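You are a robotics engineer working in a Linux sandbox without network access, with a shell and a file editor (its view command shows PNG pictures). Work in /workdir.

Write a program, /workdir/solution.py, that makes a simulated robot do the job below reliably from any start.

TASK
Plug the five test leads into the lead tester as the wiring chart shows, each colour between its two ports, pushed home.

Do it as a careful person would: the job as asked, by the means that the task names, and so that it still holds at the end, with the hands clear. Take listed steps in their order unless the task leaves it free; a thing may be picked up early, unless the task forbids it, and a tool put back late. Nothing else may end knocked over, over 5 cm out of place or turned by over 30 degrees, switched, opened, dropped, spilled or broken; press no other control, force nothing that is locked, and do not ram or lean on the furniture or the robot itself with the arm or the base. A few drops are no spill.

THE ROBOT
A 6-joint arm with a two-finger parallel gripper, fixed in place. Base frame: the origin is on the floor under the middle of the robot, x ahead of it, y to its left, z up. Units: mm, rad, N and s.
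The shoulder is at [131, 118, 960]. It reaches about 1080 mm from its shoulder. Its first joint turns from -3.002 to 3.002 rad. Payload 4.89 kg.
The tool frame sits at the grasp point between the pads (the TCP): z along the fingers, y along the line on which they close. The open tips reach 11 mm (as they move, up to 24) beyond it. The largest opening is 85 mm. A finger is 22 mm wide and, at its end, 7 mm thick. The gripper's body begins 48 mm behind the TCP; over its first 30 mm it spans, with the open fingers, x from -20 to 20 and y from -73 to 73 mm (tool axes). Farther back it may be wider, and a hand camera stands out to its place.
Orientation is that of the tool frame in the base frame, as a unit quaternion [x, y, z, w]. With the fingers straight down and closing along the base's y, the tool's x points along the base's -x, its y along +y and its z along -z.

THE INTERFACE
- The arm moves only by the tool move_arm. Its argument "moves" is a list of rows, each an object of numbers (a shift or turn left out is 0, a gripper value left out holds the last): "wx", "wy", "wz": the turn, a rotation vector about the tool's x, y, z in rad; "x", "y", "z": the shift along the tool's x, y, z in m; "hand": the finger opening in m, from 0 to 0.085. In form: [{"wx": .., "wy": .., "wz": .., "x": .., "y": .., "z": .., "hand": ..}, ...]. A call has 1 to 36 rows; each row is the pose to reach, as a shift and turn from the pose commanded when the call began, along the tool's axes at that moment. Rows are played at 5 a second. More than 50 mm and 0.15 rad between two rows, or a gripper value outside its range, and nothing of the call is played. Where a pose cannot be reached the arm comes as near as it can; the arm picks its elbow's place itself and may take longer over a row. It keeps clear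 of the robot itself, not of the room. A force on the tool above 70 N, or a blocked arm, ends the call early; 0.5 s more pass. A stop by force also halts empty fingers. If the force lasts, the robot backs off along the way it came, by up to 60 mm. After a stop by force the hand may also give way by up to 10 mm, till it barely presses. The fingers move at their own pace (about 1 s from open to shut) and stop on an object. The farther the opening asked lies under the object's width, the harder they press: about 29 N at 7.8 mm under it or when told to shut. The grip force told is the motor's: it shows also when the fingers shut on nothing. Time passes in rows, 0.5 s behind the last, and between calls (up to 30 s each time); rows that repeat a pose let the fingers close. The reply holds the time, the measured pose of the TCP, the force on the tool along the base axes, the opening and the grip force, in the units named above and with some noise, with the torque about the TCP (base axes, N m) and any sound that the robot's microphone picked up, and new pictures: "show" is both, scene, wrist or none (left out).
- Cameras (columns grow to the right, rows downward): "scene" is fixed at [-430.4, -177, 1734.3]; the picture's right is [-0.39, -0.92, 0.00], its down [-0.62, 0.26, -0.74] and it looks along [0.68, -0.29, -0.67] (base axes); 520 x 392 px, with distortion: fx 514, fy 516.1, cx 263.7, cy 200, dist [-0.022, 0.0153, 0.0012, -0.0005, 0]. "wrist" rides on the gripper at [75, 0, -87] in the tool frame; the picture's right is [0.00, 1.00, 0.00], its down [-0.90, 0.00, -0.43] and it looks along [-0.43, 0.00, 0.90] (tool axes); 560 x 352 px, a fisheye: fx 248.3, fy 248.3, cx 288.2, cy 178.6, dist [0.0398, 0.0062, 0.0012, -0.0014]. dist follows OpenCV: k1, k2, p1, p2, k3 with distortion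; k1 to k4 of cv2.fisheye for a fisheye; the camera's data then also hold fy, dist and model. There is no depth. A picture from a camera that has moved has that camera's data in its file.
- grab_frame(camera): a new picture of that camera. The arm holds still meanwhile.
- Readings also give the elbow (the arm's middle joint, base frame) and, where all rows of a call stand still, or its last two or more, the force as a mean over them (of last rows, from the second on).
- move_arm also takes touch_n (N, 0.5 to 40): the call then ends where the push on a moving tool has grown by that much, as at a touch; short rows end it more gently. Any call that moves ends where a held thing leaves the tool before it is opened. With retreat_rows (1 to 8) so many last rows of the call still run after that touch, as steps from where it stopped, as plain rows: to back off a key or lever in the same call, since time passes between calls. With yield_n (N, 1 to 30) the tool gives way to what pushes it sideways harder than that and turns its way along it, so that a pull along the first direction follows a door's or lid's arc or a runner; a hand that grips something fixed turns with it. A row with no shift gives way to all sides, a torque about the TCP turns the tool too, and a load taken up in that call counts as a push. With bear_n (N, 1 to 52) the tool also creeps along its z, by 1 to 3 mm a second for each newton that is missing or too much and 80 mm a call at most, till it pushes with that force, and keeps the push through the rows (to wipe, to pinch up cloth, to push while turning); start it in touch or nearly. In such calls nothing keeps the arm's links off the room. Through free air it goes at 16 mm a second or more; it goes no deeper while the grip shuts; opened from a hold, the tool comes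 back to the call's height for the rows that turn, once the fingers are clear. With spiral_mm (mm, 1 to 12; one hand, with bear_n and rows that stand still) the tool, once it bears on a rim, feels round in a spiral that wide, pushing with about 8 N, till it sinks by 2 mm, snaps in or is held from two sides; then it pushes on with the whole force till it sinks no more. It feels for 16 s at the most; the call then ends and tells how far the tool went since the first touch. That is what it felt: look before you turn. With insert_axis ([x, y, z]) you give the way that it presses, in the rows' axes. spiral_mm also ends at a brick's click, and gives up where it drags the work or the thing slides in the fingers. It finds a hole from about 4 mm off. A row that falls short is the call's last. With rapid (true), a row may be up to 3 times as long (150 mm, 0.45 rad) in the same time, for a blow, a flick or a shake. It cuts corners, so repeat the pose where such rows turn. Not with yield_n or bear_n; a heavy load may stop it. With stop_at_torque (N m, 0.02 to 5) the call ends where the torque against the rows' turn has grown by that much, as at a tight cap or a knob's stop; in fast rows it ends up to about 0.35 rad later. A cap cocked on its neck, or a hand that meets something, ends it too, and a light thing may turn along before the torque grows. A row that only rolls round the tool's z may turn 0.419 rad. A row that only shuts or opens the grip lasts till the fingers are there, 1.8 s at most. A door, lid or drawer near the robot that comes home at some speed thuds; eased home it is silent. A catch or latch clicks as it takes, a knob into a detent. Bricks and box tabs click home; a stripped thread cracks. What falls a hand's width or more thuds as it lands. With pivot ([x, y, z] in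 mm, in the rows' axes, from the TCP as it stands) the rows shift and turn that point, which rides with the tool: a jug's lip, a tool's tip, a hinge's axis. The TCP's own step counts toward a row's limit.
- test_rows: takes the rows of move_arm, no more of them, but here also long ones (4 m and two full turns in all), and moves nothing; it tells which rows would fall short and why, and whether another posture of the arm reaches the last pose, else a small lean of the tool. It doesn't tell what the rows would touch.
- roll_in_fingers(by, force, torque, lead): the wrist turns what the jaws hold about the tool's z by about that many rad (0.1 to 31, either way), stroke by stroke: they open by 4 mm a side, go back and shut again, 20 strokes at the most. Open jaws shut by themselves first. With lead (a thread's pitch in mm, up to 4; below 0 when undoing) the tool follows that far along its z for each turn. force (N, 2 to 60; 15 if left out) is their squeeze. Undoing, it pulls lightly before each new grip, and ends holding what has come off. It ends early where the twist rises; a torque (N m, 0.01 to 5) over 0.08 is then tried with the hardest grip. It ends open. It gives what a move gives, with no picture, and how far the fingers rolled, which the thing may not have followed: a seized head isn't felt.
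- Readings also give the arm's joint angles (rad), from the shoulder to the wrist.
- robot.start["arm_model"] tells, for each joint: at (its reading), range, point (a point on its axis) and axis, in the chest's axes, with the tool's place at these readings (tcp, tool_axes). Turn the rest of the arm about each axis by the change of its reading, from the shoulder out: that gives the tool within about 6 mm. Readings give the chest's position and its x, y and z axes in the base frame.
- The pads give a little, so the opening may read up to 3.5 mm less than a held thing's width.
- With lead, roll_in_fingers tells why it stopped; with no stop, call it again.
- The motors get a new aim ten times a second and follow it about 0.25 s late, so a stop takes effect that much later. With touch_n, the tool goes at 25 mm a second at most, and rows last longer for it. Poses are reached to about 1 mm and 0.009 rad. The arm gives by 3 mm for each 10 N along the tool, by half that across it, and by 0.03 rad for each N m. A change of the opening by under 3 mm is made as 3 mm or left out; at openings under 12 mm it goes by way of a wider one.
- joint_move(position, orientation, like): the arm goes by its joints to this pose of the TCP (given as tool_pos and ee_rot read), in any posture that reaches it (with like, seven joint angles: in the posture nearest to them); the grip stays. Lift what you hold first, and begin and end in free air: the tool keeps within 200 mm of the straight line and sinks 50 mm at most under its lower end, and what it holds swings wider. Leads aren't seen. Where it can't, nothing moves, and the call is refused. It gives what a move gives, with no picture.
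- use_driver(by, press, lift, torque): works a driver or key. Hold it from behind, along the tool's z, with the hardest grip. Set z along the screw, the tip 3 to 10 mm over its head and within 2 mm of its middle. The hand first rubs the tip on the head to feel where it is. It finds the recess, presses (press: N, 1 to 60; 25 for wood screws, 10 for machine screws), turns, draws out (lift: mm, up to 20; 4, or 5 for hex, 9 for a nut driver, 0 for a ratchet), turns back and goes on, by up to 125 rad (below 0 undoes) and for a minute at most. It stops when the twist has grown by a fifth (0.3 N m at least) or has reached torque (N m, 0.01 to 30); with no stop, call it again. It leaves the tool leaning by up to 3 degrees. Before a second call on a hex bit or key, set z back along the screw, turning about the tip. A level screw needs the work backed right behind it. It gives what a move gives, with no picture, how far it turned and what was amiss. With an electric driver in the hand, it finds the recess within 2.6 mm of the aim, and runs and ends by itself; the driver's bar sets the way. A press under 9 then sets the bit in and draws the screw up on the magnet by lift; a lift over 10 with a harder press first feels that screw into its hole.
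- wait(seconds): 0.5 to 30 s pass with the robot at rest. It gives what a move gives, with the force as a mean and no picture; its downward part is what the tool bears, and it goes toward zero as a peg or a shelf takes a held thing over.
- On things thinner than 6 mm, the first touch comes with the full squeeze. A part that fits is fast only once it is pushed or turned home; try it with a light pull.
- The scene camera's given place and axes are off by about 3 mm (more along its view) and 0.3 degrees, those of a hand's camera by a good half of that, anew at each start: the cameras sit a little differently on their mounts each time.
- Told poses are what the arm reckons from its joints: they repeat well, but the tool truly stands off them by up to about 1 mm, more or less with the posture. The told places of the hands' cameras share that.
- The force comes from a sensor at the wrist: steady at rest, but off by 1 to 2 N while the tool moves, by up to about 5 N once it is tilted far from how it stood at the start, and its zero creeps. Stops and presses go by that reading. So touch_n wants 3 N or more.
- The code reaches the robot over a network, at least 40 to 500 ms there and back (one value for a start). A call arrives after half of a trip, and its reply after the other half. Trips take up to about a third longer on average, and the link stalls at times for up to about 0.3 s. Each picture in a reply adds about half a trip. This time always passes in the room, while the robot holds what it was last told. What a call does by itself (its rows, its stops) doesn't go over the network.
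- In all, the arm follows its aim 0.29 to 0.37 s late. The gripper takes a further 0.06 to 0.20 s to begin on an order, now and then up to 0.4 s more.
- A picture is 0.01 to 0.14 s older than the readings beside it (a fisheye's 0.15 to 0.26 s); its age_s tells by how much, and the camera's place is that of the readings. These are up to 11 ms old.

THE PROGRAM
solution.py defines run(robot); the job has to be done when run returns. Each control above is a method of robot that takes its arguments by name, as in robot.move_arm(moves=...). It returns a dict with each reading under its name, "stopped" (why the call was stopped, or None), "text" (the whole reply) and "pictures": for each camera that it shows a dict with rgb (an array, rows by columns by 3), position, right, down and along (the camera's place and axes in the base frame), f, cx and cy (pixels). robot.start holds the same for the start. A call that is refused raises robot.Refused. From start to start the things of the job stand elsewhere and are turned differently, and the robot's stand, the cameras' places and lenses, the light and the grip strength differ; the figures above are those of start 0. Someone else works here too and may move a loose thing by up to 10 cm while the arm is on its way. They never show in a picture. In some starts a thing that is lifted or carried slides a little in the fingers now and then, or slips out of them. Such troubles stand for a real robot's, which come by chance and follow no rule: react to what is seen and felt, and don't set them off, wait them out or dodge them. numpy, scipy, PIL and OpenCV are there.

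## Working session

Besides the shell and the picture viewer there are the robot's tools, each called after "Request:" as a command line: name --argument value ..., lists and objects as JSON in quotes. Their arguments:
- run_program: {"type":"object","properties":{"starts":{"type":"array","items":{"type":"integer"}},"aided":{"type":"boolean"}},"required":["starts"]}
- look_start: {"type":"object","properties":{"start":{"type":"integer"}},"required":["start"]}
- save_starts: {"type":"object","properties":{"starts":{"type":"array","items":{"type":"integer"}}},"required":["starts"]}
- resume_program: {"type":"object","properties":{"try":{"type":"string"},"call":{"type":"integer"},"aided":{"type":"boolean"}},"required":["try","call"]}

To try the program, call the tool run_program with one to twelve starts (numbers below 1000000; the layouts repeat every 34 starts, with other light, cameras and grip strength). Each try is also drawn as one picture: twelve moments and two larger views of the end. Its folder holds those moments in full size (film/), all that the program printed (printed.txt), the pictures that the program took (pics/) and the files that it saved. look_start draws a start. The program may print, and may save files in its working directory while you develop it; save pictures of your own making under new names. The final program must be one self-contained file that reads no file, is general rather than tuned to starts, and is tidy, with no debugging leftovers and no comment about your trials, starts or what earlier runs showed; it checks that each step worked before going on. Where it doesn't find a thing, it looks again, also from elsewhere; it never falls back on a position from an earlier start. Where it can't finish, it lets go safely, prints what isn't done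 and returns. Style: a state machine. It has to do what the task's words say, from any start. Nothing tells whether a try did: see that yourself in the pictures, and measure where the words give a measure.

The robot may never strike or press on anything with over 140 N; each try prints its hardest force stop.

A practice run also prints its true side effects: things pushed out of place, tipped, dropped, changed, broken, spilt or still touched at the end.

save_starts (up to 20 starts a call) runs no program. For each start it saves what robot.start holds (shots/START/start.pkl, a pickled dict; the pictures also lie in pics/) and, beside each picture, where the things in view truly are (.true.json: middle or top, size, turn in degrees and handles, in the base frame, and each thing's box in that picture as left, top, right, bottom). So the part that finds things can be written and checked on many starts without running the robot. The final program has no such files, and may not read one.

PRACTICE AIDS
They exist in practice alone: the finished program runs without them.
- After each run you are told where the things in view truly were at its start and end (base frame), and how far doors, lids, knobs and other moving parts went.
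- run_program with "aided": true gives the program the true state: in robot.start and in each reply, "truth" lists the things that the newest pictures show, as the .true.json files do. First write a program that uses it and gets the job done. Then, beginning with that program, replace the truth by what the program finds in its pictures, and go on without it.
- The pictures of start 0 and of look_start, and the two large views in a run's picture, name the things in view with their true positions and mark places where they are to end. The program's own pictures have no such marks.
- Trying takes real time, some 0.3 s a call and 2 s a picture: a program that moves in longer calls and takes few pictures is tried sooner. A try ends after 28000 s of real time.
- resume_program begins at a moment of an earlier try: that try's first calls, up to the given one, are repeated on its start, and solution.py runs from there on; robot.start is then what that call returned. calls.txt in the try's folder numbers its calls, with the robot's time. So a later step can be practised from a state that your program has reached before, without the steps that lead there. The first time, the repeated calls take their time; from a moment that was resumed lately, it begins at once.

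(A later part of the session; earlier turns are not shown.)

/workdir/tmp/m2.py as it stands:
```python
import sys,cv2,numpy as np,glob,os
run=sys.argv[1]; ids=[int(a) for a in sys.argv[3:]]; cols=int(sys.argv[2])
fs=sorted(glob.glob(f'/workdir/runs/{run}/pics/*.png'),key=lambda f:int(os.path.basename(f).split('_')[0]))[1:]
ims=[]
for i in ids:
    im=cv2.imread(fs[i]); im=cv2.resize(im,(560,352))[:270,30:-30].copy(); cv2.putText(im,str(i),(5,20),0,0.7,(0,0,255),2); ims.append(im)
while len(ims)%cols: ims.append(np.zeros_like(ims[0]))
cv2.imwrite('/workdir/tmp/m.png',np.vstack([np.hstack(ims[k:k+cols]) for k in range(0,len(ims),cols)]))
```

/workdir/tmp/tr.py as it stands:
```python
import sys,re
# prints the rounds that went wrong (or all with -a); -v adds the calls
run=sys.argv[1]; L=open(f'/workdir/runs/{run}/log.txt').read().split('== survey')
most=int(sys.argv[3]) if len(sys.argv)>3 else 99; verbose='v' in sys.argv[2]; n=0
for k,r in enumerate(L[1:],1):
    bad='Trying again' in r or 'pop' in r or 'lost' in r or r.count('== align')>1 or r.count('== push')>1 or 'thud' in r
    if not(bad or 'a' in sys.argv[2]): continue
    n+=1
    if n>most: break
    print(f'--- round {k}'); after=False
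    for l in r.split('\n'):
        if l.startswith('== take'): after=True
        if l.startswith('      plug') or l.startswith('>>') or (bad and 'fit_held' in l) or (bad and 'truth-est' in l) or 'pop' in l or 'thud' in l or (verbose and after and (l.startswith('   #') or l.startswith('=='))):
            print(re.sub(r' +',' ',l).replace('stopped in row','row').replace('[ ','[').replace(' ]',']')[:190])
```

Request:
run_program --starts '[2,4,5,6,7,9,10,11,12,13,14,37]' --aided true

```text
start 2: the program ran to its end; ended at 517 s after 174 calls; force stops 0; side effects: none; picture: runs/015_start2/film.png
truly, at the start (base frame, mm): yellow test lead middle [727.0, -427.0, 743.0]; yellow lead plug middle [712.0, -548.0, 746.0], turned 162.0 degrees; yellow lead plug middle [668.0, -534.0, 746.0], turned 162.0 degrees; blue test lead middle [843.0, -384.0, 743.0]; blue lead plug middle [829.0, -505.0, 746.0], turned 162.0 degrees; blue lead plug middle [785.0, -491.0, 746.0], turned 162.0 degrees; red test lead middle [455.0, -392.0, 743.0]; red lead plug middle [501.0, -505.0, 746.0], turned -169.0 degrees; red lead plug middle [456.0, -514.0, 746.0], turned -169.0 degrees; green test lead middle [624.0, -403.0, 743.0]; green lead plug middle [590.0, -520.0, 746.0], turned 153.0 degrees; green lead plug middle [549.0, -499.0, 746.0], turned 153.0 degrees; black test lead middle [312.0, -443.0, 743.0]; black lead plug middle [347.0, -560.0, 746.0], turned -174.0 degrees; black lead plug middle [301.0, -564.0, 746.0], turned -174.0 degrees
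truly, at the end (base frame, mm): yellow test lead middle [639.0, -506.0, 770.0]; yellow lead plug middle [499.0, -572.0, 780.0], turned 180.0 degrees; yellow lead plug middle [783.0, -572.0, 780.0], turned -180.0 degrees; blue test lead middle [580.0, -495.0, 766.0]; blue lead plug middle [411.0, -573.0, 780.0], turned -180.0 degrees; blue lead plug middle [739.0, -573.0, 780.0], turned -180.0 degrees; red test lead middle [598.0, -480.0, 762.0]; red lead plug middle [543.0, -572.0, 780.0], turned 180.0 degrees; red lead plug middle [695.0, -573.0, 780.0], turned -180.0 degrees; green test lead middle [512.0, -479.0, 762.0]; green lead plug middle [651.0, -573.0, 780.0], turned -180.0 degrees; green lead plug middle [367.0, -572.0, 780.0], turned 180.0 degrees; black test lead middle [546.0, -472.0, 760.0]; black lead plug middle [455.0, -573.0, 780.0], turned 180.0 degrees; black lead plug middle [607.0, -573.0, 780.0], turned 180.0 degrees; wiring chart middle [622.0, -799.0, 873.0], turned 177.0 degrees
All five leads are plugged in.
survey 11 take 10 align 10 push 10 park 0 press 0 pics 80 cpu 47

start 4: the program ran to its end; ended at 532 s after 172 calls; force stops 0; side effects: none; picture: runs/015_start4/film.png
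truly, at the start (base frame, mm): yellow test lead middle [579.0, -460.0, 744.0]; yellow lead plug middle [553.0, -579.0, 746.0], turned 158.0 degrees; yellow lead plug middle [512.0, -560.0, 746.0], turned 161.0 degrees; blue test lead middle [596.0, -464.0, 744.0]; blue lead plug middle [667.0, -562.0, 746.0], turned -155.0 degrees; blue lead plug middle [628.0, -582.0, 746.0], turned -154.0 degrees; red test lead middle [336.0, -449.0, 744.0]; red lead plug middle [332.0, -574.0, 746.0], turned 171.0 degrees; red lead plug middle [293.0, -560.0, 746.0], turned 167.0 degrees; green test lead middle [401.0, -479.0, 743.0]; green lead plug middle [434.0, -585.0, 746.0], turned 175.0 degrees; green lead plug middle [388.0, -609.0, 746.0], turned -177.0 degrees; black test lead middle [152.0, -461.0, 743.0]; black lead plug middle [231.0, -553.0, 746.0], turned -150.0 degrees; black lead plug middle [192.0, -576.0, 746.0], turned -150.0 degrees; wire spool middle [30.0, -607.0, 751.0], turned 0.0 degrees
truly, at the end (base frame, mm): yellow test lead middle [488.0, -550.0, 767.0]; yellow lead plug middle [349.0, -623.0, 780.0], turned 180.0 degrees; yellow lead plug middle [633.0, -623.0, 780.0], turned -180.0 degrees; blue test lead middle [428.0, -546.0, 770.0]; blue lead plug middle [261.0, -623.0, 780.0], turned 180.0 degrees; blue lead plug middle [589.0, -623.0, 780.0], turned -180.0 degrees; red test lead middle [464.0, -525.0, 758.0]; red lead plug middle [393.0, -623.0, 780.0], turned 180.0 degrees; red lead plug middle [545.0, -622.0, 780.0], turned -180.0 degrees; green test lead middle [369.0, -562.0, 768.0]; green lead plug middle [217.0, -622.0, 780.0], turned 180.0 degrees; green lead plug middle [501.0, -623.0, 780.0], turned -180.0 degrees; black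 test lead middle [379.0, -522.0, 760.0]; black lead plug middle [305.0, -623.0, 780.0], turned 180.0 degrees; black lead plug middle [457.0, -623.0, 780.0], turned -180.0 degrees; wiring chart middle [344.0, -849.0, 873.0], turned 175.0 degrees
All five leads are plugged in.
survey 11 take 10 align 10 push 10 park 0 press 0 pics 80 cpu 44

start 5: the program ran to its end; ended at 748 s after 251 calls; force stops 0; side effects: none; picture: runs/015_start5/film.png
truly, at the start (base frame, mm): yellow test lead middle [611.0, -518.0, 744.0]; yellow lead plug middle [593.0, -635.0, 746.0], turned 159.0 degrees; yellow lead plug middle [548.0, -627.0, 746.0], turned 158.0 degrees; blue test lead middle [641.0, -527.0, 744.0]; blue lead plug middle [711.0, -633.0, 746.0], turned -155.0 degrees; blue lead plug middle [663.0, -639.0, 746.0], turned -155.0 degrees; red test lead middle [446.0, -571.0, 745.0]; red lead plug middle [392.0, -682.0, 746.0], turned 145.0 degrees; red lead plug middle [357.0, -650.0, 746.0], turned 146.0 degrees; green test lead middle [453.0, -555.0, 743.0]; green lead plug middle [509.0, -663.0, 746.0], turned -166.0 degrees; green lead plug middle [466.0, -676.0, 746.0], turned -165.0 degrees; black test lead middle [326.0, -597.0, 743.0]; black lead plug middle [287.0, -712.0, 746.0], turned 150.0 degrees; black lead plug middle [247.0, -689.0, 746.0], turned 150.0 degrees
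truly, at the end (base frame, mm): yellow test lead middle [541.0, -649.0, 766.0]; yellow lead plug middle [399.0, -723.0, 780.0], turned 180.0 degrees; yellow lead plug middle [683.0, -723.0, 780.0], turned -180.0 degrees; blue test lead middle [476.0, -653.0, 766.0]; blue lead plug middle [311.0, -722.0, 780.0], turned 179.0 degrees; blue lead plug middle [639.0, -722.0, 780.0], turned -179.0 degrees; red test lead middle [511.0, -620.0, 756.0]; red lead plug middle [443.0, -723.0, 780.0], turned 180.0 degrees; red lead plug middle [595.0, -722.0, 780.0], turned -180.0 degrees; green test lead middle [410.0, -652.0, 775.0]; green lead plug middle [551.0, -723.0, 780.0], turned 0.0 degrees; green lead plug middle [267.0, -722.0, 780.0], turned 0.0 degrees; black test lead middle [430.0, -627.0, 765.0]; black lead plug middle [507.0, -723.0, 780.0], turned -180.0 degrees; black lead plug middle [355.0, -722.0, 780.0], turned 180.0 degrees; wiring chart middle [503.0, -948.0, 873.0], turned -175.0 degrees
fingers met something on their way down; green plug was laid down to be taken afresh; green plug was laid down to be taken afresh; green plug was laid down to be taken afresh; green plug was laid down to be taken afresh; All five leads are plugged in.
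survey 16 take 15 align 10 push 10 park 4 press 0 pics 110 cpu 65

start 6: the program ran to its end; ended at 667 s after 231 calls; force stops 0; side effects: none; picture: runs/015_start6/film.png
truly, at the start (base frame, mm): yellow test lead middle [646.0, -460.0, 743.0]; yellow lead plug middle [633.0, -581.0, 746.0], turned 164.0 degrees; yellow lead plug middle [587.0, -568.0, 746.0], turned 166.0 degrees; blue test lead middle [695.0, -405.0, 744.0]; blue lead plug middle [719.0, -531.0, 746.0], turned -173.0 degrees; blue lead plug middle [670.0, -516.0, 746.0], turned -174.0 degrees; red test lead middle [413.0, -415.0, 744.0]; red lead plug middle [448.0, -532.0, 746.0], turned -171.0 degrees; red lead plug middle [408.0, -535.0, 746.0], turned -174.0 degrees; green test lead middle [563.0, -452.0, 743.0]; green lead plug middle [542.0, -572.0, 746.0], turned 159.0 degrees; green lead plug middle [499.0, -555.0, 746.0], turned 159.0 degrees; black test lead middle [377.0, -355.0, 743.0]; black lead plug middle [364.0, -470.0, 746.0], turned 161.0 degrees; black lead plug middle [326.0, -470.0, 746.0], turned 165.0 degrees
truly, at the end (base frame, mm): yellow test lead middle [599.0, -536.0, 760.0]; yellow lead plug middle [733.0, -622.0, 780.0], turned 180.0 degrees; yellow lead plug middle [449.0, -623.0, 780.0], turned 180.0 degrees; blue test lead middle [526.0, -561.0, 767.0]; blue lead plug middle [361.0, -623.0, 780.0], turned 180.0 degrees; blue lead plug middle [689.0, -623.0, 780.0], turned -180.0 degrees; red test lead middle [548.0, -532.0, 761.0]; red lead plug middle [493.0, -623.0, 780.0], turned 180.0 degrees; red lead plug middle [645.0, -623.0, 780.0], turned -180.0 degrees; green test lead middle [468.0, -536.0, 764.0]; green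 lead plug middle [317.0, -623.0, 780.0], turned 180.0 degrees; green lead plug middle [601.0, -622.0, 780.0], turned -180.0 degrees; black test lead middle [468.0, -511.0, 759.0]; black lead plug middle [557.0, -623.0, 780.0], turned 180.0 degrees; black lead plug middle [405.0, -623.0, 780.0], turned 180.0 degrees; wiring chart middle [422.0, -864.0, 873.0], turned -178.0 degrees
green plug was laid down to be taken afresh; green plug was laid down to be taken afresh; yellow plug was laid down to be taken afresh; All five leads are plugged in.
survey 14 take 13 align 10 push 10 park 3 press 1 pics 102 cpu 59

start 7: the program ran to its end; ended at 534 s after 187 calls; force stops 0; side effects: none; picture: runs/015_start7/film.png
truly, at the start (base frame, mm): yellow test lead middle [573.0, -399.0, 743.0]; yellow lead plug middle [586.0, -524.0, 746.0], turned -179.0 degrees; yellow lead plug middle [553.0, -513.0, 746.0], turned -175.0 degrees; blue test lead middle [584.0, -483.0, 743.0]; blue lead plug middle [602.0, -594.0, 746.0], turned 172.0 degrees; blue lead plug middle [558.0, -609.0, 746.0], turned 175.0 degrees; red test lead middle [344.0, -432.0, 743.0]; red lead plug middle [384.0, -548.0, 746.0], turned -172.0 degrees; red lead plug middle [338.0, -554.0, 746.0], turned -172.0 degrees; green test lead middle [496.0, -482.0, 743.0]; green lead plug middle [498.0, -599.0, 746.0], turned 171.0 degrees; green lead plug middle [452.0, -599.0, 746.0], turned 167.0 degrees; black test lead middle [193.0, -485.0, 743.0]; black lead plug middle [243.0, -597.0, 746.0], turned -167.0 degrees; black lead plug middle [198.0, -607.0, 746.0], turned -167.0 degrees; red lock tub middle [110.0, -452.0, 751.0], turned 180.0 degrees
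truly, at the end (base frame, mm): yellow test lead middle [516.0, -547.0, 772.0]; yellow lead plug middle [683.0, -622.0, 780.0], turned -180.0 degrees; yellow lead plug middle [399.0, -623.0, 780.0], turned -180.0 degrees; blue test lead middle [475.0, -557.0, 772.0]; blue lead plug middle [311.0, -622.0, 780.0], turned 179.0 degrees; blue lead plug middle [639.0, -623.0, 780.0], turned -180.0 degrees; red test lead middle [488.0, -535.0, 762.0]; red lead plug middle [443.0, -623.0, 780.0], turned -180.0 degrees; red lead plug middle [595.0, -622.0, 780.0], turned -179.0 degrees; green test lead middle [427.0, -553.0, 767.0]; green lead plug middle [267.0, -623.0, 780.0], turned 180.0 degrees; green lead plug middle [551.0, -623.0, 780.0], turned -180.0 degrees; black test lead middle [440.0, -529.0, 764.0]; black lead plug middle [355.0, -623.0, 780.0], turned 180.0 degrees; black lead plug middle [507.0, -623.0, 780.0], turned -180.0 degrees; wiring chart middle [508.0, -862.0, 873.0], turned -179.0 degrees
All five leads are plugged in.
survey 11 take 10 align 10 push 10 park 0 press 1 pics 84 cpu 47

start 9: the program ran to its end; ended at 516 s after 175 calls; force stops 0; side effects: none; picture: runs/015_start9/film.png
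truly, at the start (base frame, mm): yellow test lead middle [452.0, -454.0, 746.0]; yellow lead plug middle [494.0, -567.0, 746.0], turned -171.0 degrees; yellow lead plug middle [449.0, -574.0, 746.0], turned -171.0 degrees; blue test lead middle [519.0, -328.0, 742.0]; blue lead plug middle [524.0, -449.0, 746.0], turned 171.0 degrees; blue lead plug middle [478.0, -442.0, 746.0], turned 171.0 degrees; red test lead middle [273.0, -449.0, 743.0]; red lead plug middle [312.0, -564.0, 746.0], turned -172.0 degrees; red lead plug middle [267.0, -571.0, 746.0], turned -172.0 degrees; green test lead middle [347.0, -466.0, 743.0]; green lead plug middle [399.0, -577.0, 746.0], turned -166.0 degrees; green lead plug middle [354.0, -588.0, 746.0], turned -166.0 degrees; black test lead middle [128.0, -469.0, 743.0]; black lead plug middle [190.0, -573.0, 746.0], turned -160.0 degrees; black lead plug middle [147.0, -589.0, 746.0], turned -160.0 degrees; wiring chart middle [384.0, -836.0, 873.0], turned -179.0 degrees
truly, at the end (base frame, mm): yellow test lead middle [442.0, -553.0, 772.0]; yellow lead plug middle [299.0, -623.0, 780.0], turned 180.0 degrees; yellow lead plug middle [583.0, -623.0, 780.0], turned -180.0 degrees; blue test lead middle [376.0, -543.0, 770.0]; blue lead plug middle [539.0, -623.0, 780.0], turned -180.0 degrees; blue lead plug middle [211.0, -623.0, 780.0], turned 180.0 degrees; red test lead middle [398.0, -530.0, 761.0]; red lead plug middle [343.0, -623.0, 780.0], turned 180.0 degrees; red lead plug middle [495.0, -623.0, 780.0], turned -180.0 degrees; green test lead middle [312.0, -529.0, 762.0]; green lead plug middle [451.0, -623.0, 780.0], turned -180.0 degrees; green lead plug middle [167.0, -623.0, 780.0], turned 180.0 degrees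; black test lead middle [344.0, -522.0, 760.0]; black lead plug middle [255.0, -623.0, 780.0], turned 180.0 degrees; black lead plug middle [407.0, -623.0, 780.0], turned 180.0 degrees; wiring chart middle [384.0, -836.0, 873.0], turned -179.0 degrees
All five leads are plugged in.
survey 11 take 10 align 10 push 10 park 0 press 0 pics 80 cpu 46

start 10: the program ran to its end; ended at 555 s after 174 calls; force stops 0; side effects: none; picture: runs/015_start10/film.png
truly, at the start (base frame, mm): yellow test lead middle [546.0, -477.0, 743.0]; yellow lead plug middle [577.0, -595.0, 746.0], turned -176.0 degrees; yellow lead plug middle [531.0, -598.0, 746.0], turned -176.0 degrees; blue test lead middle [723.0, -515.0, 743.0]; blue lead plug middle [688.0, -631.0, 746.0], turned 152.0 degrees; blue lead plug middle [647.0, -610.0, 746.0], turned 152.0 degrees; red test lead middle [366.0, -505.0, 744.0]; red lead plug middle [397.0, -626.0, 746.0], turned -174.0 degrees; red lead plug middle [354.0, -622.0, 746.0], turned -178.0 degrees; green test lead middle [441.0, -475.0, 743.0]; green lead plug middle [483.0, -589.0, 746.0], turned -171.0 degrees; green lead plug middle [438.0, -597.0, 746.0], turned -171.0 degrees; black test lead middle [308.0, -481.0, 744.0]; black lead plug middle [294.0, -601.0, 746.0], turned 167.0 degrees; black lead plug middle [251.0, -589.0, 746.0], turned 162.0 degrees; red lock tub middle [110.0, -502.0, 751.0], turned 180.0 degrees
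truly, at the end (base frame, mm): yellow test lead middle [540.0, -600.0, 771.0]; yellow lead plug middle [399.0, -673.0, 780.0], turned 180.0 degrees; yellow lead plug middle [683.0, -672.0, 780.0], turned -180.0 degrees; blue test lead middle [478.0, -595.0, 771.0]; blue lead plug middle [311.0, -673.0, 780.0], turned 180.0 degrees; blue lead plug middle [639.0, -672.0, 780.0], turned -180.0 degrees; red test lead middle [502.0, -576.0, 761.0]; red lead plug middle [443.0, -672.0, 780.0], turned 180.0 degrees; red lead plug middle [595.0, -673.0, 780.0], turned -180.0 degrees; green test lead middle [417.0, -580.0, 761.0]; green lead plug middle [551.0, -673.0, 780.0], turned -180.0 degrees; green lead plug middle [267.0, -673.0, 780.0], turned 180.0 degrees; black test lead middle [447.0, -564.0, 758.0]; black lead plug middle [507.0, -673.0, 780.0], turned 180.0 degrees; black lead plug middle [355.0, -673.0, 780.0], turned -180.0 degrees; wiring chart middle [507.0, -913.0, 873.0], turned 176.0 degrees
All five leads are plugged in.
survey 11 take 10 align 10 push 10 park 0 press 0 pics 80 cpu 45

start 11: the program ran to its end; ended at 544 s after 173 calls; force stops 0; side effects: none; picture: runs/015_start11/film.png
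truly, at the start (base frame, mm): yellow test lead middle [574.0, -515.0, 743.0]; yellow lead plug middle [580.0, -637.0, 746.0], turned 172.0 degrees; yellow lead plug middle [534.0, -630.0, 746.0], turned 172.0 degrees; blue test lead middle [735.0, -488.0, 743.0]; blue lead plug middle [731.0, -609.0, 746.0], turned 167.0 degrees; blue lead plug middle [686.0, -599.0, 746.0], turned 167.0 degrees; red test lead middle [371.0, -528.0, 743.0]; red lead plug middle [390.0, -648.0, 746.0], turned 178.0 degrees; red lead plug middle [344.0, -646.0, 746.0], turned 178.0 degrees; green test lead middle [443.0, -453.0, 743.0]; green lead plug middle [470.0, -572.0, 746.0], turned -178.0 degrees; green lead plug middle [424.0, -573.0, 746.0], turned -178.0 degrees; black test lead middle [315.0, -448.0, 743.0]; black lead plug middle [301.0, -569.0, 746.0], turned 163.0 degrees; black lead plug middle [257.0, -555.0, 746.0], turned 163.0 degrees; housing carton middle [45.0, -572.0, 751.0], turned -96.0 degrees
truly, at the end (base frame, mm): yellow test lead middle [540.0, -603.0, 765.0]; yellow lead plug middle [399.0, -673.0, 780.0], turned 180.0 degrees; yellow lead plug middle [683.0, -673.0, 780.0], turned -180.0 degrees; blue test lead middle [478.0, -600.0, 769.0]; blue lead plug middle [311.0, -673.0, 780.0], turned 180.0 degrees; blue lead plug middle [639.0, -673.0, 780.0], turned -180.0 degrees; red test lead middle [512.0, -573.0, 757.0]; red lead plug middle [443.0, -672.0, 780.0], turned 180.0 degrees; red lead plug middle [595.0, -672.0, 780.0], turned -180.0 degrees; green test lead middle [409.0, -600.0, 766.0]; green lead plug middle [267.0, -673.0, 780.0], turned 180.0 degrees; green lead plug middle [551.0, -672.0, 780.0], turned -180.0 degrees; black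 test lead middle [441.0, -581.0, 768.0]; black lead plug middle [507.0, -673.0, 780.0], turned -180.0 degrees; black lead plug middle [355.0, -673.0, 780.0], turned 180.0 degrees; wiring chart middle [504.0, -901.0, 873.0], turned 178.0 degrees
All five leads are plugged in.
survey 11 take 10 align 10 push 10 park 0 press 0 pics 80 cpu 46

start 12: the program ran to its end; ended at 537 s after 172 calls; force stops 0; side effects: none; picture: runs/015_start12/film.png
truly, at the start (base frame, mm): yellow test lead middle [509.0, -533.0, 743.0]; yellow lead plug middle [547.0, -649.0, 746.0], turned -173.0 degrees; yellow lead plug middle [501.0, -655.0, 746.0], turned -173.0 degrees; blue test lead middle [599.0, -451.0, 743.0]; blue lead plug middle [662.0, -555.0, 746.0], turned -160.0 degrees; blue lead plug middle [619.0, -571.0, 746.0], turned -160.0 degrees; red test lead middle [318.0, -520.0, 743.0]; red lead plug middle [344.0, -639.0, 746.0], turned -178.0 degrees; red lead plug middle [298.0, -640.0, 746.0], turned 179.0 degrees; green test lead middle [433.0, -517.0, 743.0]; green lead plug middle [433.0, -639.0, 746.0], turned 169.0 degrees; green lead plug middle [388.0, -630.0, 746.0], turned 169.0 degrees; black test lead middle [258.0, -547.0, 744.0]; black lead plug middle [214.0, -663.0, 746.0], turned 151.0 degrees; black lead plug middle [178.0, -636.0, 746.0], turned 149.0 degrees
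truly, at the end (base frame, mm): yellow test lead middle [488.0, -598.0, 763.0]; yellow lead plug middle [349.0, -673.0, 780.0], turned 180.0 degrees; yellow lead plug middle [633.0, -673.0, 780.0], turned -180.0 degrees; blue test lead middle [424.0, -600.0, 773.0]; blue lead plug middle [261.0, -673.0, 780.0], turned -180.0 degrees; blue lead plug middle [589.0, -673.0, 780.0], turned -180.0 degrees; red test lead middle [468.0, -573.0, 758.0]; red lead plug middle [393.0, -673.0, 780.0], turned 180.0 degrees; red lead plug middle [545.0, -672.0, 780.0], turned -180.0 degrees; green test lead middle [367.0, -611.0, 767.0]; green lead plug middle [217.0, -673.0, 780.0], turned 180.0 degrees; green lead plug middle [501.0, -673.0, 780.0], turned -180.0 degrees; black test lead middle [379.0, -572.0, 759.0]; black lead plug middle [305.0, -673.0, 780.0], turned 180.0 degrees; black lead plug middle [457.0, -673.0, 780.0], turned -180.0 degrees; wiring chart middle [435.0, -916.0, 873.0], turned -176.0 degrees
All five leads are plugged in.
survey 11 take 10 align 10 push 10 park 0 press 0 pics 80 cpu 43

start 13: the program ran to its end; ended at 980 s after 375 calls; force stops 0; side effects: none; picture: runs/015_start13/film.png
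truly, at the start (base frame, mm): yellow test lead middle [666.0, -512.0, 743.0]; yellow lead plug middle [663.0, -635.0, 746.0], turned 166.0 degrees; yellow lead plug middle [618.0, -622.0, 746.0], turned 174.0 degrees; blue test lead middle [696.0, -487.0, 744.0]; blue lead plug middle [750.0, -597.0, 746.0], turned -165.0 degrees; blue lead plug middle [707.0, -608.0, 746.0], turned -161.0 degrees; red test lead middle [410.0, -504.0, 743.0]; red lead plug middle [453.0, -618.0, 746.0], turned -170.0 degrees; red lead plug middle [407.0, -626.0, 746.0], turned -170.0 degrees; green test lead middle [532.0, -497.0, 743.0]; green lead plug middle [561.0, -615.0, 746.0], turned -177.0 degrees; green lead plug middle [515.0, -617.0, 746.0], turned -177.0 degrees; black test lead middle [330.0, -460.0, 743.0]; black lead plug middle [328.0, -582.0, 746.0], turned 168.0 degrees; black lead plug middle [283.0, -572.0, 746.0], turned 168.0 degrees
truly, at the end (base frame, mm): yellow test lead middle [575.0, -597.0, 789.0]; yellow lead plug middle [449.0, -672.0, 781.0], turned 178.0 degrees; yellow lead plug middle [733.0, -673.0, 780.0], turned -180.0 degrees; blue test lead middle [521.0, -594.0, 786.0]; blue lead plug middle [361.0, -672.0, 780.0], turned -180.0 degrees; blue lead plug middle [689.0, -673.0, 780.0], turned -180.0 degrees; red test lead middle [530.0, -588.0, 767.0]; red lead plug middle [493.0, -673.0, 780.0], turned 180.0 degrees; red lead plug middle [645.0, -672.0, 780.0], turned -180.0 degrees; green test lead middle [469.0, -583.0, 777.0]; green lead plug middle [601.0, -673.0, 780.0], turned 180.0 degrees; green lead plug middle [318.0, -672.0, 780.0], turned 175.0 degrees; black test lead middle [475.0, -570.0, 790.0]; black lead plug middle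 [405.0, -673.0, 780.0], turned 180.0 degrees; black lead plug middle [557.0, -673.0, 780.0], turned -180.0 degrees; wiring chart middle [581.0, -930.0, 873.0], turned -180.0 degrees
yellow plug was laid down to be taken afresh; yellow plug was laid down to be taken afresh; yellow plug was laid down to be taken afresh; Port B has lost its plug.; yellow plug was laid down to be taken afresh; yellow plug is not where it was seen; yellow plug was laid down to be taken afresh; yellow plug was laid down to be taken afresh; All five leads are plugged in.
survey 21 take 17 align 12 push 12 park 6 press 4 pics 172 cpu 78

start 14: the program ran to its end; ended at 506 s after 175 calls; force stops 0; side effects: none; picture: runs/015_start14/film.png
truly, at the start (base frame, mm): yellow test lead middle [591.0, -480.0, 743.0]; yellow lead plug middle [608.0, -601.0, 746.0], turned 177.0 degrees; yellow lead plug middle [562.0, -599.0, 746.0], turned 177.0 degrees; blue test lead middle [684.0, -431.0, 743.0]; blue lead plug middle [714.0, -549.0, 746.0], turned -177.0 degrees; blue lead plug middle [668.0, -551.0, 746.0], turned -177.0 degrees; red test lead middle [394.0, -471.0, 743.0]; red lead plug middle [403.0, -592.0, 746.0], turned 174.0 degrees; red lead plug middle [358.0, -587.0, 746.0], turned 174.0 degrees; green test lead middle [474.0, -463.0, 743.0]; green lead plug middle [493.0, -583.0, 746.0], turned 178.0 degrees; green lead plug middle [447.0, -582.0, 746.0], turned 178.0 degrees; black test lead middle [245.0, -398.0, 743.0]; black lead plug middle [322.0, -492.0, 746.0], turned -152.0 degrees; black lead plug middle [281.0, -514.0, 746.0], turned -152.0 degrees
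truly, at the end (base frame, mm): yellow test lead middle [539.0, -548.0, 763.0]; yellow lead plug middle [399.0, -623.0, 780.0], turned 180.0 degrees; yellow lead plug middle [683.0, -623.0, 780.0], turned -180.0 degrees; blue test lead middle [475.0, -550.0, 773.0]; blue lead plug middle [311.0, -623.0, 780.0], turned 180.0 degrees; blue lead plug middle [639.0, -623.0, 780.0], turned -180.0 degrees; red test lead middle [518.0, -523.0, 758.0]; red lead plug middle [443.0, -623.0, 780.0], turned 180.0 degrees; red lead plug middle [595.0, -622.0, 780.0], turned -180.0 degrees; green test lead middle [419.0, -562.0, 768.0]; green lead plug middle [267.0, -623.0, 780.0], turned 180.0 degrees; green lead plug middle [551.0, -623.0, 780.0], turned -180.0 degrees; black test lead middle [429.0, -521.0, 759.0]; black lead plug middle [355.0, -622.0, 779.0], turned 180.0 degrees; black lead plug middle [507.0, -623.0, 780.0], turned -180.0 degrees; wiring chart middle [480.0, -836.0, 873.0], turned -179.0 degrees
All five leads are plugged in.
survey 11 take 10 align 10 push 10 park 0 press 0 pics 80 cpu 44

start 37: the program ran to its end; ended at 598 s after 204 calls; force stops 0; side effects: none; picture: runs/015_start37/film.png
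truly, at the start (base frame, mm): yellow test lead middle [420.0, -479.0, 744.0]; yellow lead plug middle [485.0, -568.0, 746.0], turned -160.0 degrees; yellow lead plug middle [457.0, -604.0, 746.0], turned -159.0 degrees; blue test lead middle [609.0, -445.0, 743.0]; blue lead plug middle [641.0, -563.0, 746.0], turned -176.0 degrees; blue lead plug middle [595.0, -566.0, 746.0], turned -176.0 degrees; red test lead middle [316.0, -441.0, 757.0]; red lead plug middle [271.0, -548.0, 747.0], turned 41.0 degrees; red lead plug middle [234.0, -531.0, 747.0], turned -121.0 degrees; green test lead middle [365.0, -492.0, 743.0]; green lead plug middle [372.0, -613.0, 746.0], turned 179.0 degrees; green lead plug middle [330.0, -608.0, 746.0], turned 173.0 degrees; black test lead middle [189.0, -447.0, 743.0]; black lead plug middle [154.0, -564.0, 746.0], turned 153.0 degrees; black lead plug middle [113.0, -542.0, 746.0], turned 153.0 degrees; red lock tub middle [10.0, -452.0, 751.0], turned 180.0 degrees
truly, at the end (base frame, mm): yellow test lead middle [432.0, -562.0, 766.0]; yellow lead plug middle [299.0, -623.0, 780.0], turned -180.0 degrees; yellow lead plug middle [583.0, -622.0, 780.0], turned -179.0 degrees; blue test lead middle [379.0, -548.0, 769.0]; blue lead plug middle [211.0, -623.0, 780.0], turned 180.0 degrees; blue lead plug middle [539.0, -622.0, 780.0], turned -179.0 degrees; red test lead middle [410.0, -527.0, 761.0]; red lead plug middle [343.0, -623.0, 780.0], turned 180.0 degrees; red lead plug middle [495.0, -623.0, 780.0], turned -180.0 degrees; green test lead middle [335.0, -565.0, 764.0]; green lead plug middle [168.0, -622.0, 780.0], turned 177.0 degrees; green lead plug middle [451.0, -623.0, 780.0], turned -180.0 degrees; black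 test lead middle [334.0, -526.0, 757.0]; black lead plug middle [255.0, -622.0, 780.0], turned 180.0 degrees; black lead plug middle [407.0, -622.0, 780.0], turned -180.0 degrees; wiring chart middle [432.0, -857.0, 873.0], turned -176.0 degrees
yellow plug was laid down to be taken afresh; red plug was laid down to be taken afresh; All five leads are plugged in.
survey 13 take 12 align 10 push 10 park 2 press 0 pics 92 cpu 50
```

```bash
cd /workdir/tmp; python3 tr.py 015_start13 a | grep -v "^---" | cut -c1-170; grep "ports" ../runs/015_start13/log.txt | tail -12 | cut -c1-150
```

```text
 plug green >4 q0.84 [67.1 -36.7 -33.8] h3 p0.8 r-2 | cost 0.0 behind 7.5 open 27 entry None tool [79.1 -35.6 -11.9] h3 p-11.8 r-1 PIC 9
>> The green plug is in port 4.
 plug green >E q0.77 [62.7 10.7 -33.8] h-6 p0.4 r-2 | cost 0.0 behind 7.5 open 27 entry None tool [75. 9.9 -11.8] h-6 p-12.2 r-1 PIC 16
>> The green plug is in port E.
 plug red >A q0.78 [64.3 72.4 -33.6] h10 p-0.4 r-1 | cost 0.0 behind 7.5 open 27 entry None tool [76.6 74.6 -12.] h10 p-13.0 r-0 PIC 23
>> The red plug is in port A.
 plug yellow >B q0.69 [45.3 -138.9 -35.9] h-15 p-0.8 r-2 | cost 0.4 behind 7.5 open 27 entry None tool [54.1 -140.9 -13.1] h-15 p-3.7 r-1 PIC 30
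>> The yellow plug is in port B.
 plug red >3 q0.80 [56.2 118.1 -33.3] h8 p0.4 r-1 | cost 0.0 behind 7.5 open 27 entry None tool [68.2 120. -12.] h8 p-12.2 r-1 PIC 37
>> The red plug is in port 3.
 plug black >C q0.76 [99.9 196.8 -34.3] h-13 p0.1 r1 | cost 0.0 behind 7.5 open 27 entry None tool [112. 193.8 -12.] h-13 p-12.5 r1 PIC 44
>> The black plug is in port C.
 plug black >5 q0.74 [107.4 245. -34.2] h-35 p0.9 r1 | cost 0.0 behind 7.5 open 27 entry None tool [117.2 238.1 -12.2] h-35 p-11.7 r0 PIC 51
>> The black plug is in port 5.
 plug yellow >1 q0.65 [18.7 -88.9 -32.3] h33 p0.2 r88 | cost 3.7 behind 53 open 17 entry [-7. 12.] tool [64.6 -62.8 -16.] h24 p0.0 r0 PIC 58
>> Trying again: the yellow plug was laid down to be taken afresh
 plug blue >2 q0.87 [76.9 -184.3 -34.] h9 p0.1 r1 | cost 0.0 behind 7.5 open 27 entry None tool [89.2 -182.7 -12.] h9 p-12.5 r0 PIC 64
>> The blue plug is in port 2.
 plug blue >D q0.81 [84.4 -224.9 -32.9] h12 p0.7 r-0 | cost 0.0 behind 7.5 open 27 entry None tool [96. -222.4 -12.2] h12 p-12.0 r-0 PIC 71
>> The blue plug is in port D.
 plug yellow >1 q0.67 [51.2 -116.4 -27.1] h39 p27.9 r-26 | cost 3.3 behind 68 open 17 entry None tool [101.3 -76.5 11.3] h57 p0.0 r14 PIC 78
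>> Trying again: the yellow plug was laid down to be taken afresh
 plug yellow >1 q0.00 [31.1 93.2 -0.8] h-121 p1.7 r27 | cost 4.0 behind 98 open 17 entry [-12. -7.] tool [86.5 50.3 4.5] h-46 p0.0 r0 PIC 89
 #199 t562.0 [95.2 58.7 35.3] F [0.6 0.8 0.6] w 2.4 36.0 heard: pop row 3: TOUCH; the commanded pose now li
>> Trying again: the yellow plug was laid down to be taken afresh
>> Port B has lost its plug.
 plug yellow >1 q0.66 [18.3 111.7 -30.8] h-33 p0.1 r-53 | cost 2.4 behind 53 open 17 entry [0. 0.] tool [61.6 81.4 -12.9] h-36 p0.0 r0 PIC 98
>> Trying again: the yellow plug was laid down to be taken afresh
 plug yellow >B q0.66 [69.5 157.7 -27.8] h-38 p23.0 r-41 | cost 5.3 behind 7.5 open 23 entry [7. -12.] tool [76.5 159.3 -8.] h-44 p10.0 r-17 PIC 104
>> The yellow plug is in port B.
>> Trying again: the yellow plug is not where it was seen
 plug yellow >1 q0.57 [84.7 -82.7 -10.8] h118 p37.2 r-4 | cost 2.1 behind 53 open 17 entry None tool [73.9 -44.4 38.9] h72 p0.0 r0 PIC 129
>> Trying again: the yellow plug was laid down to be taken afresh
 #286 t778.0 [170.6 250. 131.5] F [0.5 1.4 0.1] w 84.8 0.1 PIC 138 heard: thud 
 plug yellow >1 q0.86 [172.5 -179.6 -28.6] h49 p-10.3 r40 | cost 0.2 behind 4 open 27 entry None tool [182.5 -177.7 -7.6] h52 p-9.9 r16 PIC 145
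>> Trying again: the yellow plug was laid down to be taken afresh
 plug yellow >1 q0.78 [147.2 -199.5 -32.3] h37 p-1.2 r19 | cost 2.2 behind 7.5 open 27 entry None tool [159.8 -194.2 -9.3] h39 p-13.7 r9 PIC 151
 fit_held q0.45 moved [-0. -0.37 0.1 0.29 -2.8 -0.03]
 held [-6.3 0.4 25.4] h0 p-15.4 r0 depth -20.0 truth-est [-1.82 1.09 1.03] pitch 2 est 2.8
 fit_held q0.59 moved [-0.01 -0.02 -0.16 0.15 -0.28 -0.34]
 held [-5.6 0.4 25.4] h0 p-15.7 r1 depth -19.9 truth-est [-1.54 0.59 1.27] pitch 0 est 0.3
>> The yellow plug is in port 1.
>> All five leads are plugged in.
      ports 2:1.8/0.73 3:-0.2/0.75 4:-0.0/0.76 5:-0.2/0.76 A:-0.1/0.75 C:-0.1/0.74 D:0.2/0.72 E:0.1/0.77
      ports 2:2.3/0.86 3:0.3/0.75 4:0.2/0.80 5:-0.1/0.74 A:0.1/0.76 B:0.1/0.75 C:0.2/0.76 D:0.5/0.75 E:0.2/0.74
      ports 2:-0.1/0.80 3:0.2/0.80 4:0.3/0.81 5:-0.0/0.68 A:0.0/0.80 B:0.2/0.75 C:0.1/0.70 D:0.4/0.77 E:-0.1/0.68
      ports 2:-0.2/0.79 3:0.1/0.82 4:0.0/0.78 5:-0.1/0.76 A:-0.1/0.73 B:0.1/0.70 C:0.2/0.76 D:0.6/0.78 E:0.1/0.76
      ports 2:0.1/0.76 3:0.2/0.78 4:-0.1/0.77 5:0.0/0.70 A:0.2/0.77 B:0.1/0.74 C:0.0/0.71 D:0.3/0.60 E:-0.1/0.63
      ports 2:0.9/0.73 3:0.2/0.79 4:1.1/0.78 5:-0.2/0.70 A:0.0/0.79 B:0.5/0.65 C:0.2/0.73 D:1.1/0.54 E:0.4/0.57
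      ports 2:0.6/0.76 3:-0.1/0.78 4:1.0/0.72 5:-0.0/0.73 A:0.0/0.77 B:0.1/0.62 C:0.1/0.74 D:1.1/0.53 E:0.5/0.62
      ports 1:-0.4/0.80 2:0.8/0.74 3:0.0/0.79 4:1.0/0.78 5:-0.1/0.68 A:0.2/0.75 B:0.8/0.67 C:-0.0/0.62 D:1.3/0.52 E:0.6/0.51
      ports 1:-0.1/0.75 2:0.9/0.78 3:-0.1/0.76 4:0.9/0.80 5:-0.2/0.76 A:-0.1/0.82 B:0.6/0.77 C:-0.1/0.76 D:1.7/0.69 E:0.3/0.60
      ports 1:-0.1/0.79 2:1.0/0.80 3:-0.1/0.74 4:-0.1/0.77 5:-0.1/0.72 A:-0.1/0.79 B:0.6/0.81 C:-0.1/0.75 D:1.8/0.72 E:0.3/0.57
      ports 1:-0.2/0.77 2:-0.0/0.79 3:-0.2/0.76 4:-0.2/0.80 5:-0.2/0.75 A:-0.1/0.82 B:0.6/0.78 C:-0.0/0.77 D:2.0/0.74 E:0.4/0.56
      ports 1:-0.2/0.76 2:0.0/0.77 3:-0.1/0.75 4:-0.2/0.78 5:-0.2/0.76 A:-0.1/0.82 B:0.6/0.78 C:-0.1/0.76 D:0.0/0.75 E:0.5/0.65
```

View /workdir/runs/015_start13/film.png

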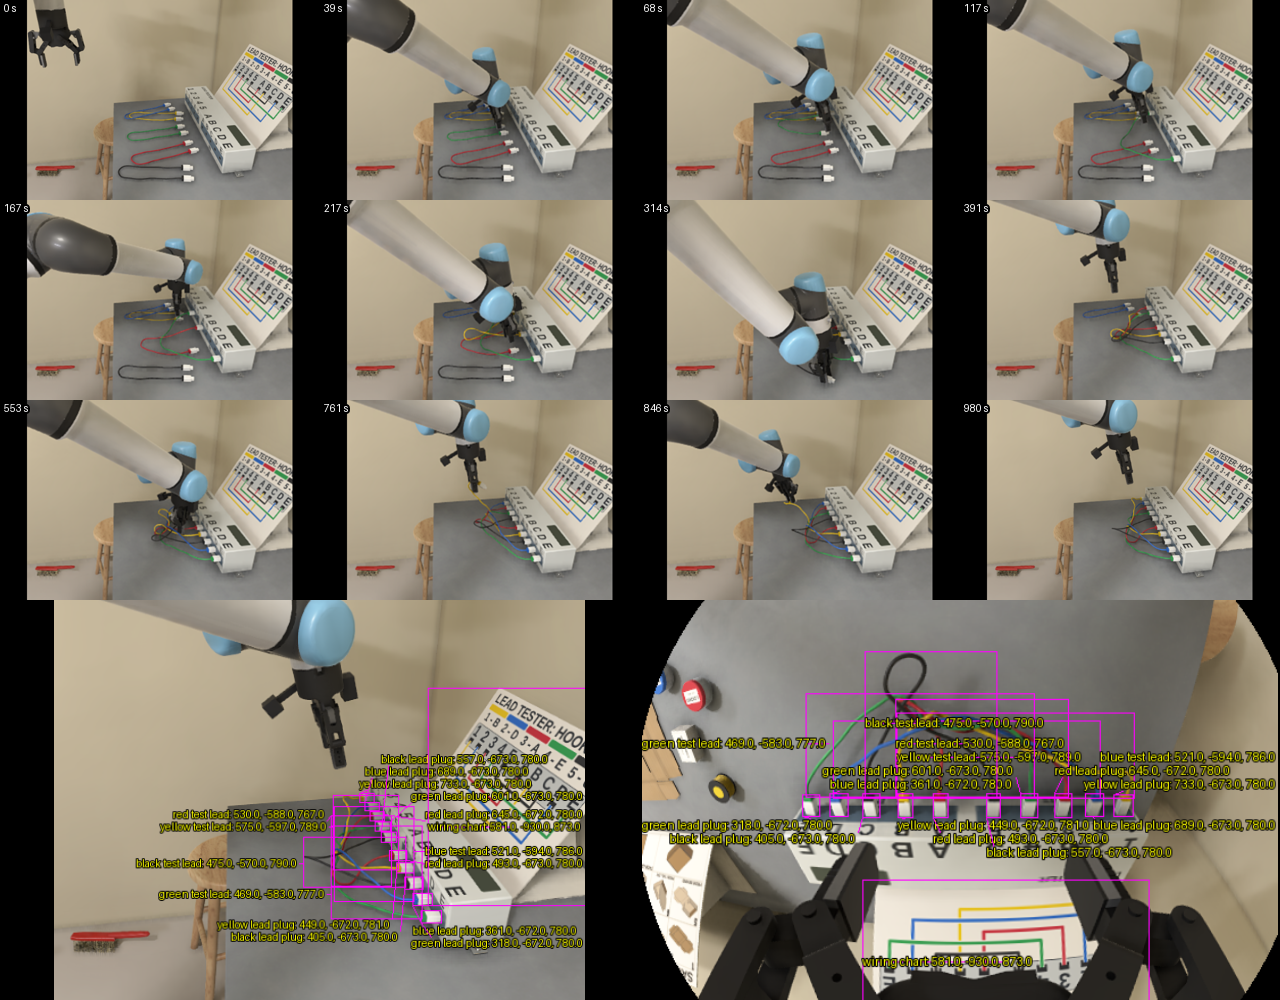

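```bash
cd /workdir/tmp; awk '/PIC 129$/,/PIC 139/' ../runs/015_start13/log.txt | cut -c1-140 | sed 's/  */ /g' | head -40; echo; awk '/PIC 78$/,/PIC 84/' ../runs/015_start13/log.txt | cut -c1-140 | sed 's/  */ /g'| head -30; python3 m2.py 015_start13 3 57 77 88 103 128 131
```

```text
 plug yellow >1 q0.57 [ 84.7 -82.7 -10.8] h118 p37.2 r-4 | cost 2.1 behind 53 open 17 entry None tool [ 73.9 -44.4 38.9] h72 p0.0 r0 P
== take (call 269)
 #270 t735.6 [ 74.1 -44.2 96.7] F [ 0.5 0.7 -0.1] w 16.8 0.0 
 #271 t739.3 [ 73.9 -44.5 38.6] F [ 0.5 0.9 -0. ] w 16.8 0.3 
 #272 t741.0 [ 73.9 -44.5 38.7] F [0.5 0.6 0.2] w 2.8 35.7 
 #273 t743.3 [ 73.9 -44.5 63.6] F [ 0.7 0.5 -1. ] w 2.8 36.1 
== park (call 273)
 #274 t748.3 [143.7 -85.9 10.6] F [0. 0.8 0.3] w 2.8 35.5 
 #275 t750.2 [143.6 -85.7 -11.6] F [0.1 1. 0.6] w 2.8 36.2 
 #276 t751.8 [143.6 -85.7 -11.6] F [0.2 0.9 0.3] w 16.8 0.1 
 #277 t756.5 [143.6 -85.2 87.5] F [-0.1 1.4 -0.9] w 16.8 0.3 
>> Trying again: the yellow plug was laid down to be taken afresh
== survey (call 277)
 #278 t759.0 [ 85.2 -160.1 149.3] F [ 0.9 1.3 -0.7] w 84.8 0.0 PIC 130 
 #279 t761.1 [175.5 -25.1 159.7] F [-0.4 0.6 -1.4] w 84.8 0.1 PIC 131 
 #280 t763.3 [ 85.2 125. 150.3] F [ 0.5 -0.8 -1.3] w 84.8 0.1 PIC 132 
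 fit_tester q0.44 n72 [-0.64 -0.06 0.15 0.01 0. 0.07]
 fit_tester q0.44 n42 [ 0.3 0.56 -0.09 0.01 -0. 0. ]
 fit_tester q0.41 n67 [-0.52 0.27 -0.69 0.02 0.01 0.03]
 #281 t766.1 [248.6 138.8 148.4] F [-7. -5.8 -5.8] w 84.4 0.0 PIC 133 
 #282 t768.0 [298.2 1. 158.5] F [-8.5 0.8 -4.9] w 84.4 0.1 PIC 134 
 #283 t770.0 [ 249.9 -140.1 149.1] F [-0.5 1. -0.9] w 84.8 0.4 PIC 135 
 #284 t772.2 [ 168.9 -258.4 128.5] F [-2.1 6. -2. ] w 85.3 1.7 PIC 136 
 #285 t773.8 [ 95.8 -266.3 139.3] F [ 0.3 1.7 -0.5] w 84.8 0.2 PIC 137 
 #286 t778.0 [170.6 250. 131.5] F [0.5 1.4 0.1] w 84.8 0.1 PIC 138 heard: thud 
 #287 t779.7 [ 69.6 289.9 130.2] F [ 0.4 0.9 -0.3] w 84.8 0.0 PIC 139 

 plug yellow >1 q0.67 [ 51.2 -116.4 -27.1] h39 p27.9 r-26 | cost 3.3 behind 68 open 17 entry None tool [101.3 -76.5 11.3] h57 p0.0 r
== take (call 173)
 #174 t499.8 [113.5 -84. 66.6] F [0.1 0.5 0.4] w 17.2 0.0 
 #175 t503.5 [100.7 -76.5 11.5] F [0.4 0.7 1.1] w 17.2 0.0 
 #176 t505.2 [100.8 -76.6 11.6] F [0.4 0.7 1. ] w 2.4 35.6 
 #177 t507.9 [105.5 -79.6 45.6] F [-0.1 0.6 -0. ] w 2.4 35.2 
== park (call 177)
 #178 t511.3 [152.6 -90.2 10.8] F [-2.2 1. 0.3] w 2.4 35.7 
 #179 t513.2 [152.5 -89.3 -11.5] F [-2.8 0.9 1.4] w 2.4 35.7 
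 #180 t514.7 [152.8 -90.4 -11.7] F [-0.9 0.4 0.4] w 17.6 0.3 
 #181 t519.4 [152.6 -89.7 86.8] F [-2.2 -0.1 -2.5] w 17.6 1.1 
>> Trying again: the yellow plug was laid down to be taken afresh
== survey (call 181)
 #182 t521.9 [ 84.8 -159.7 149.7] F [0.6 0.5 0.4] w 85.3 0.0 PIC 79 
 #183 t524.0 [175.6 -24.6 159.9] F [0.6 1. 0.1] w 85.3 0.0 PIC 80 
 #184 t526.1 [ 85.6 125.6 149.9] F [ 0.5 0.7 -0.5] w 85.3 0.0 PIC 81 
 fit_tester q0.43 n72 [-0.61 -0.27 0.1 0.01 -0. 0.09]
 fit_tester q0.41 n39 [ 0.23 0.58 -0.24 0.01 -0. 0.02]
 fit_tester q0.41 n67 [-0.3 -0.13 -0.52 0.03 -0. 0.04]
 #185 t529.1 [250.2 139.9 149.6] F [ 0.8 0.7 -0.5] w 85.3 0.1 PIC 82 
 #186 t531.1 [300. -0.8 160.2] F [ 0.4 0.1 -0. ] w 85.3 0.1 PIC 83 
 #187 t533.0 [ 249.5 -140.1 150.1] F [0.2 0.2 0. ] w 85.3 0.0 PIC 84 
```

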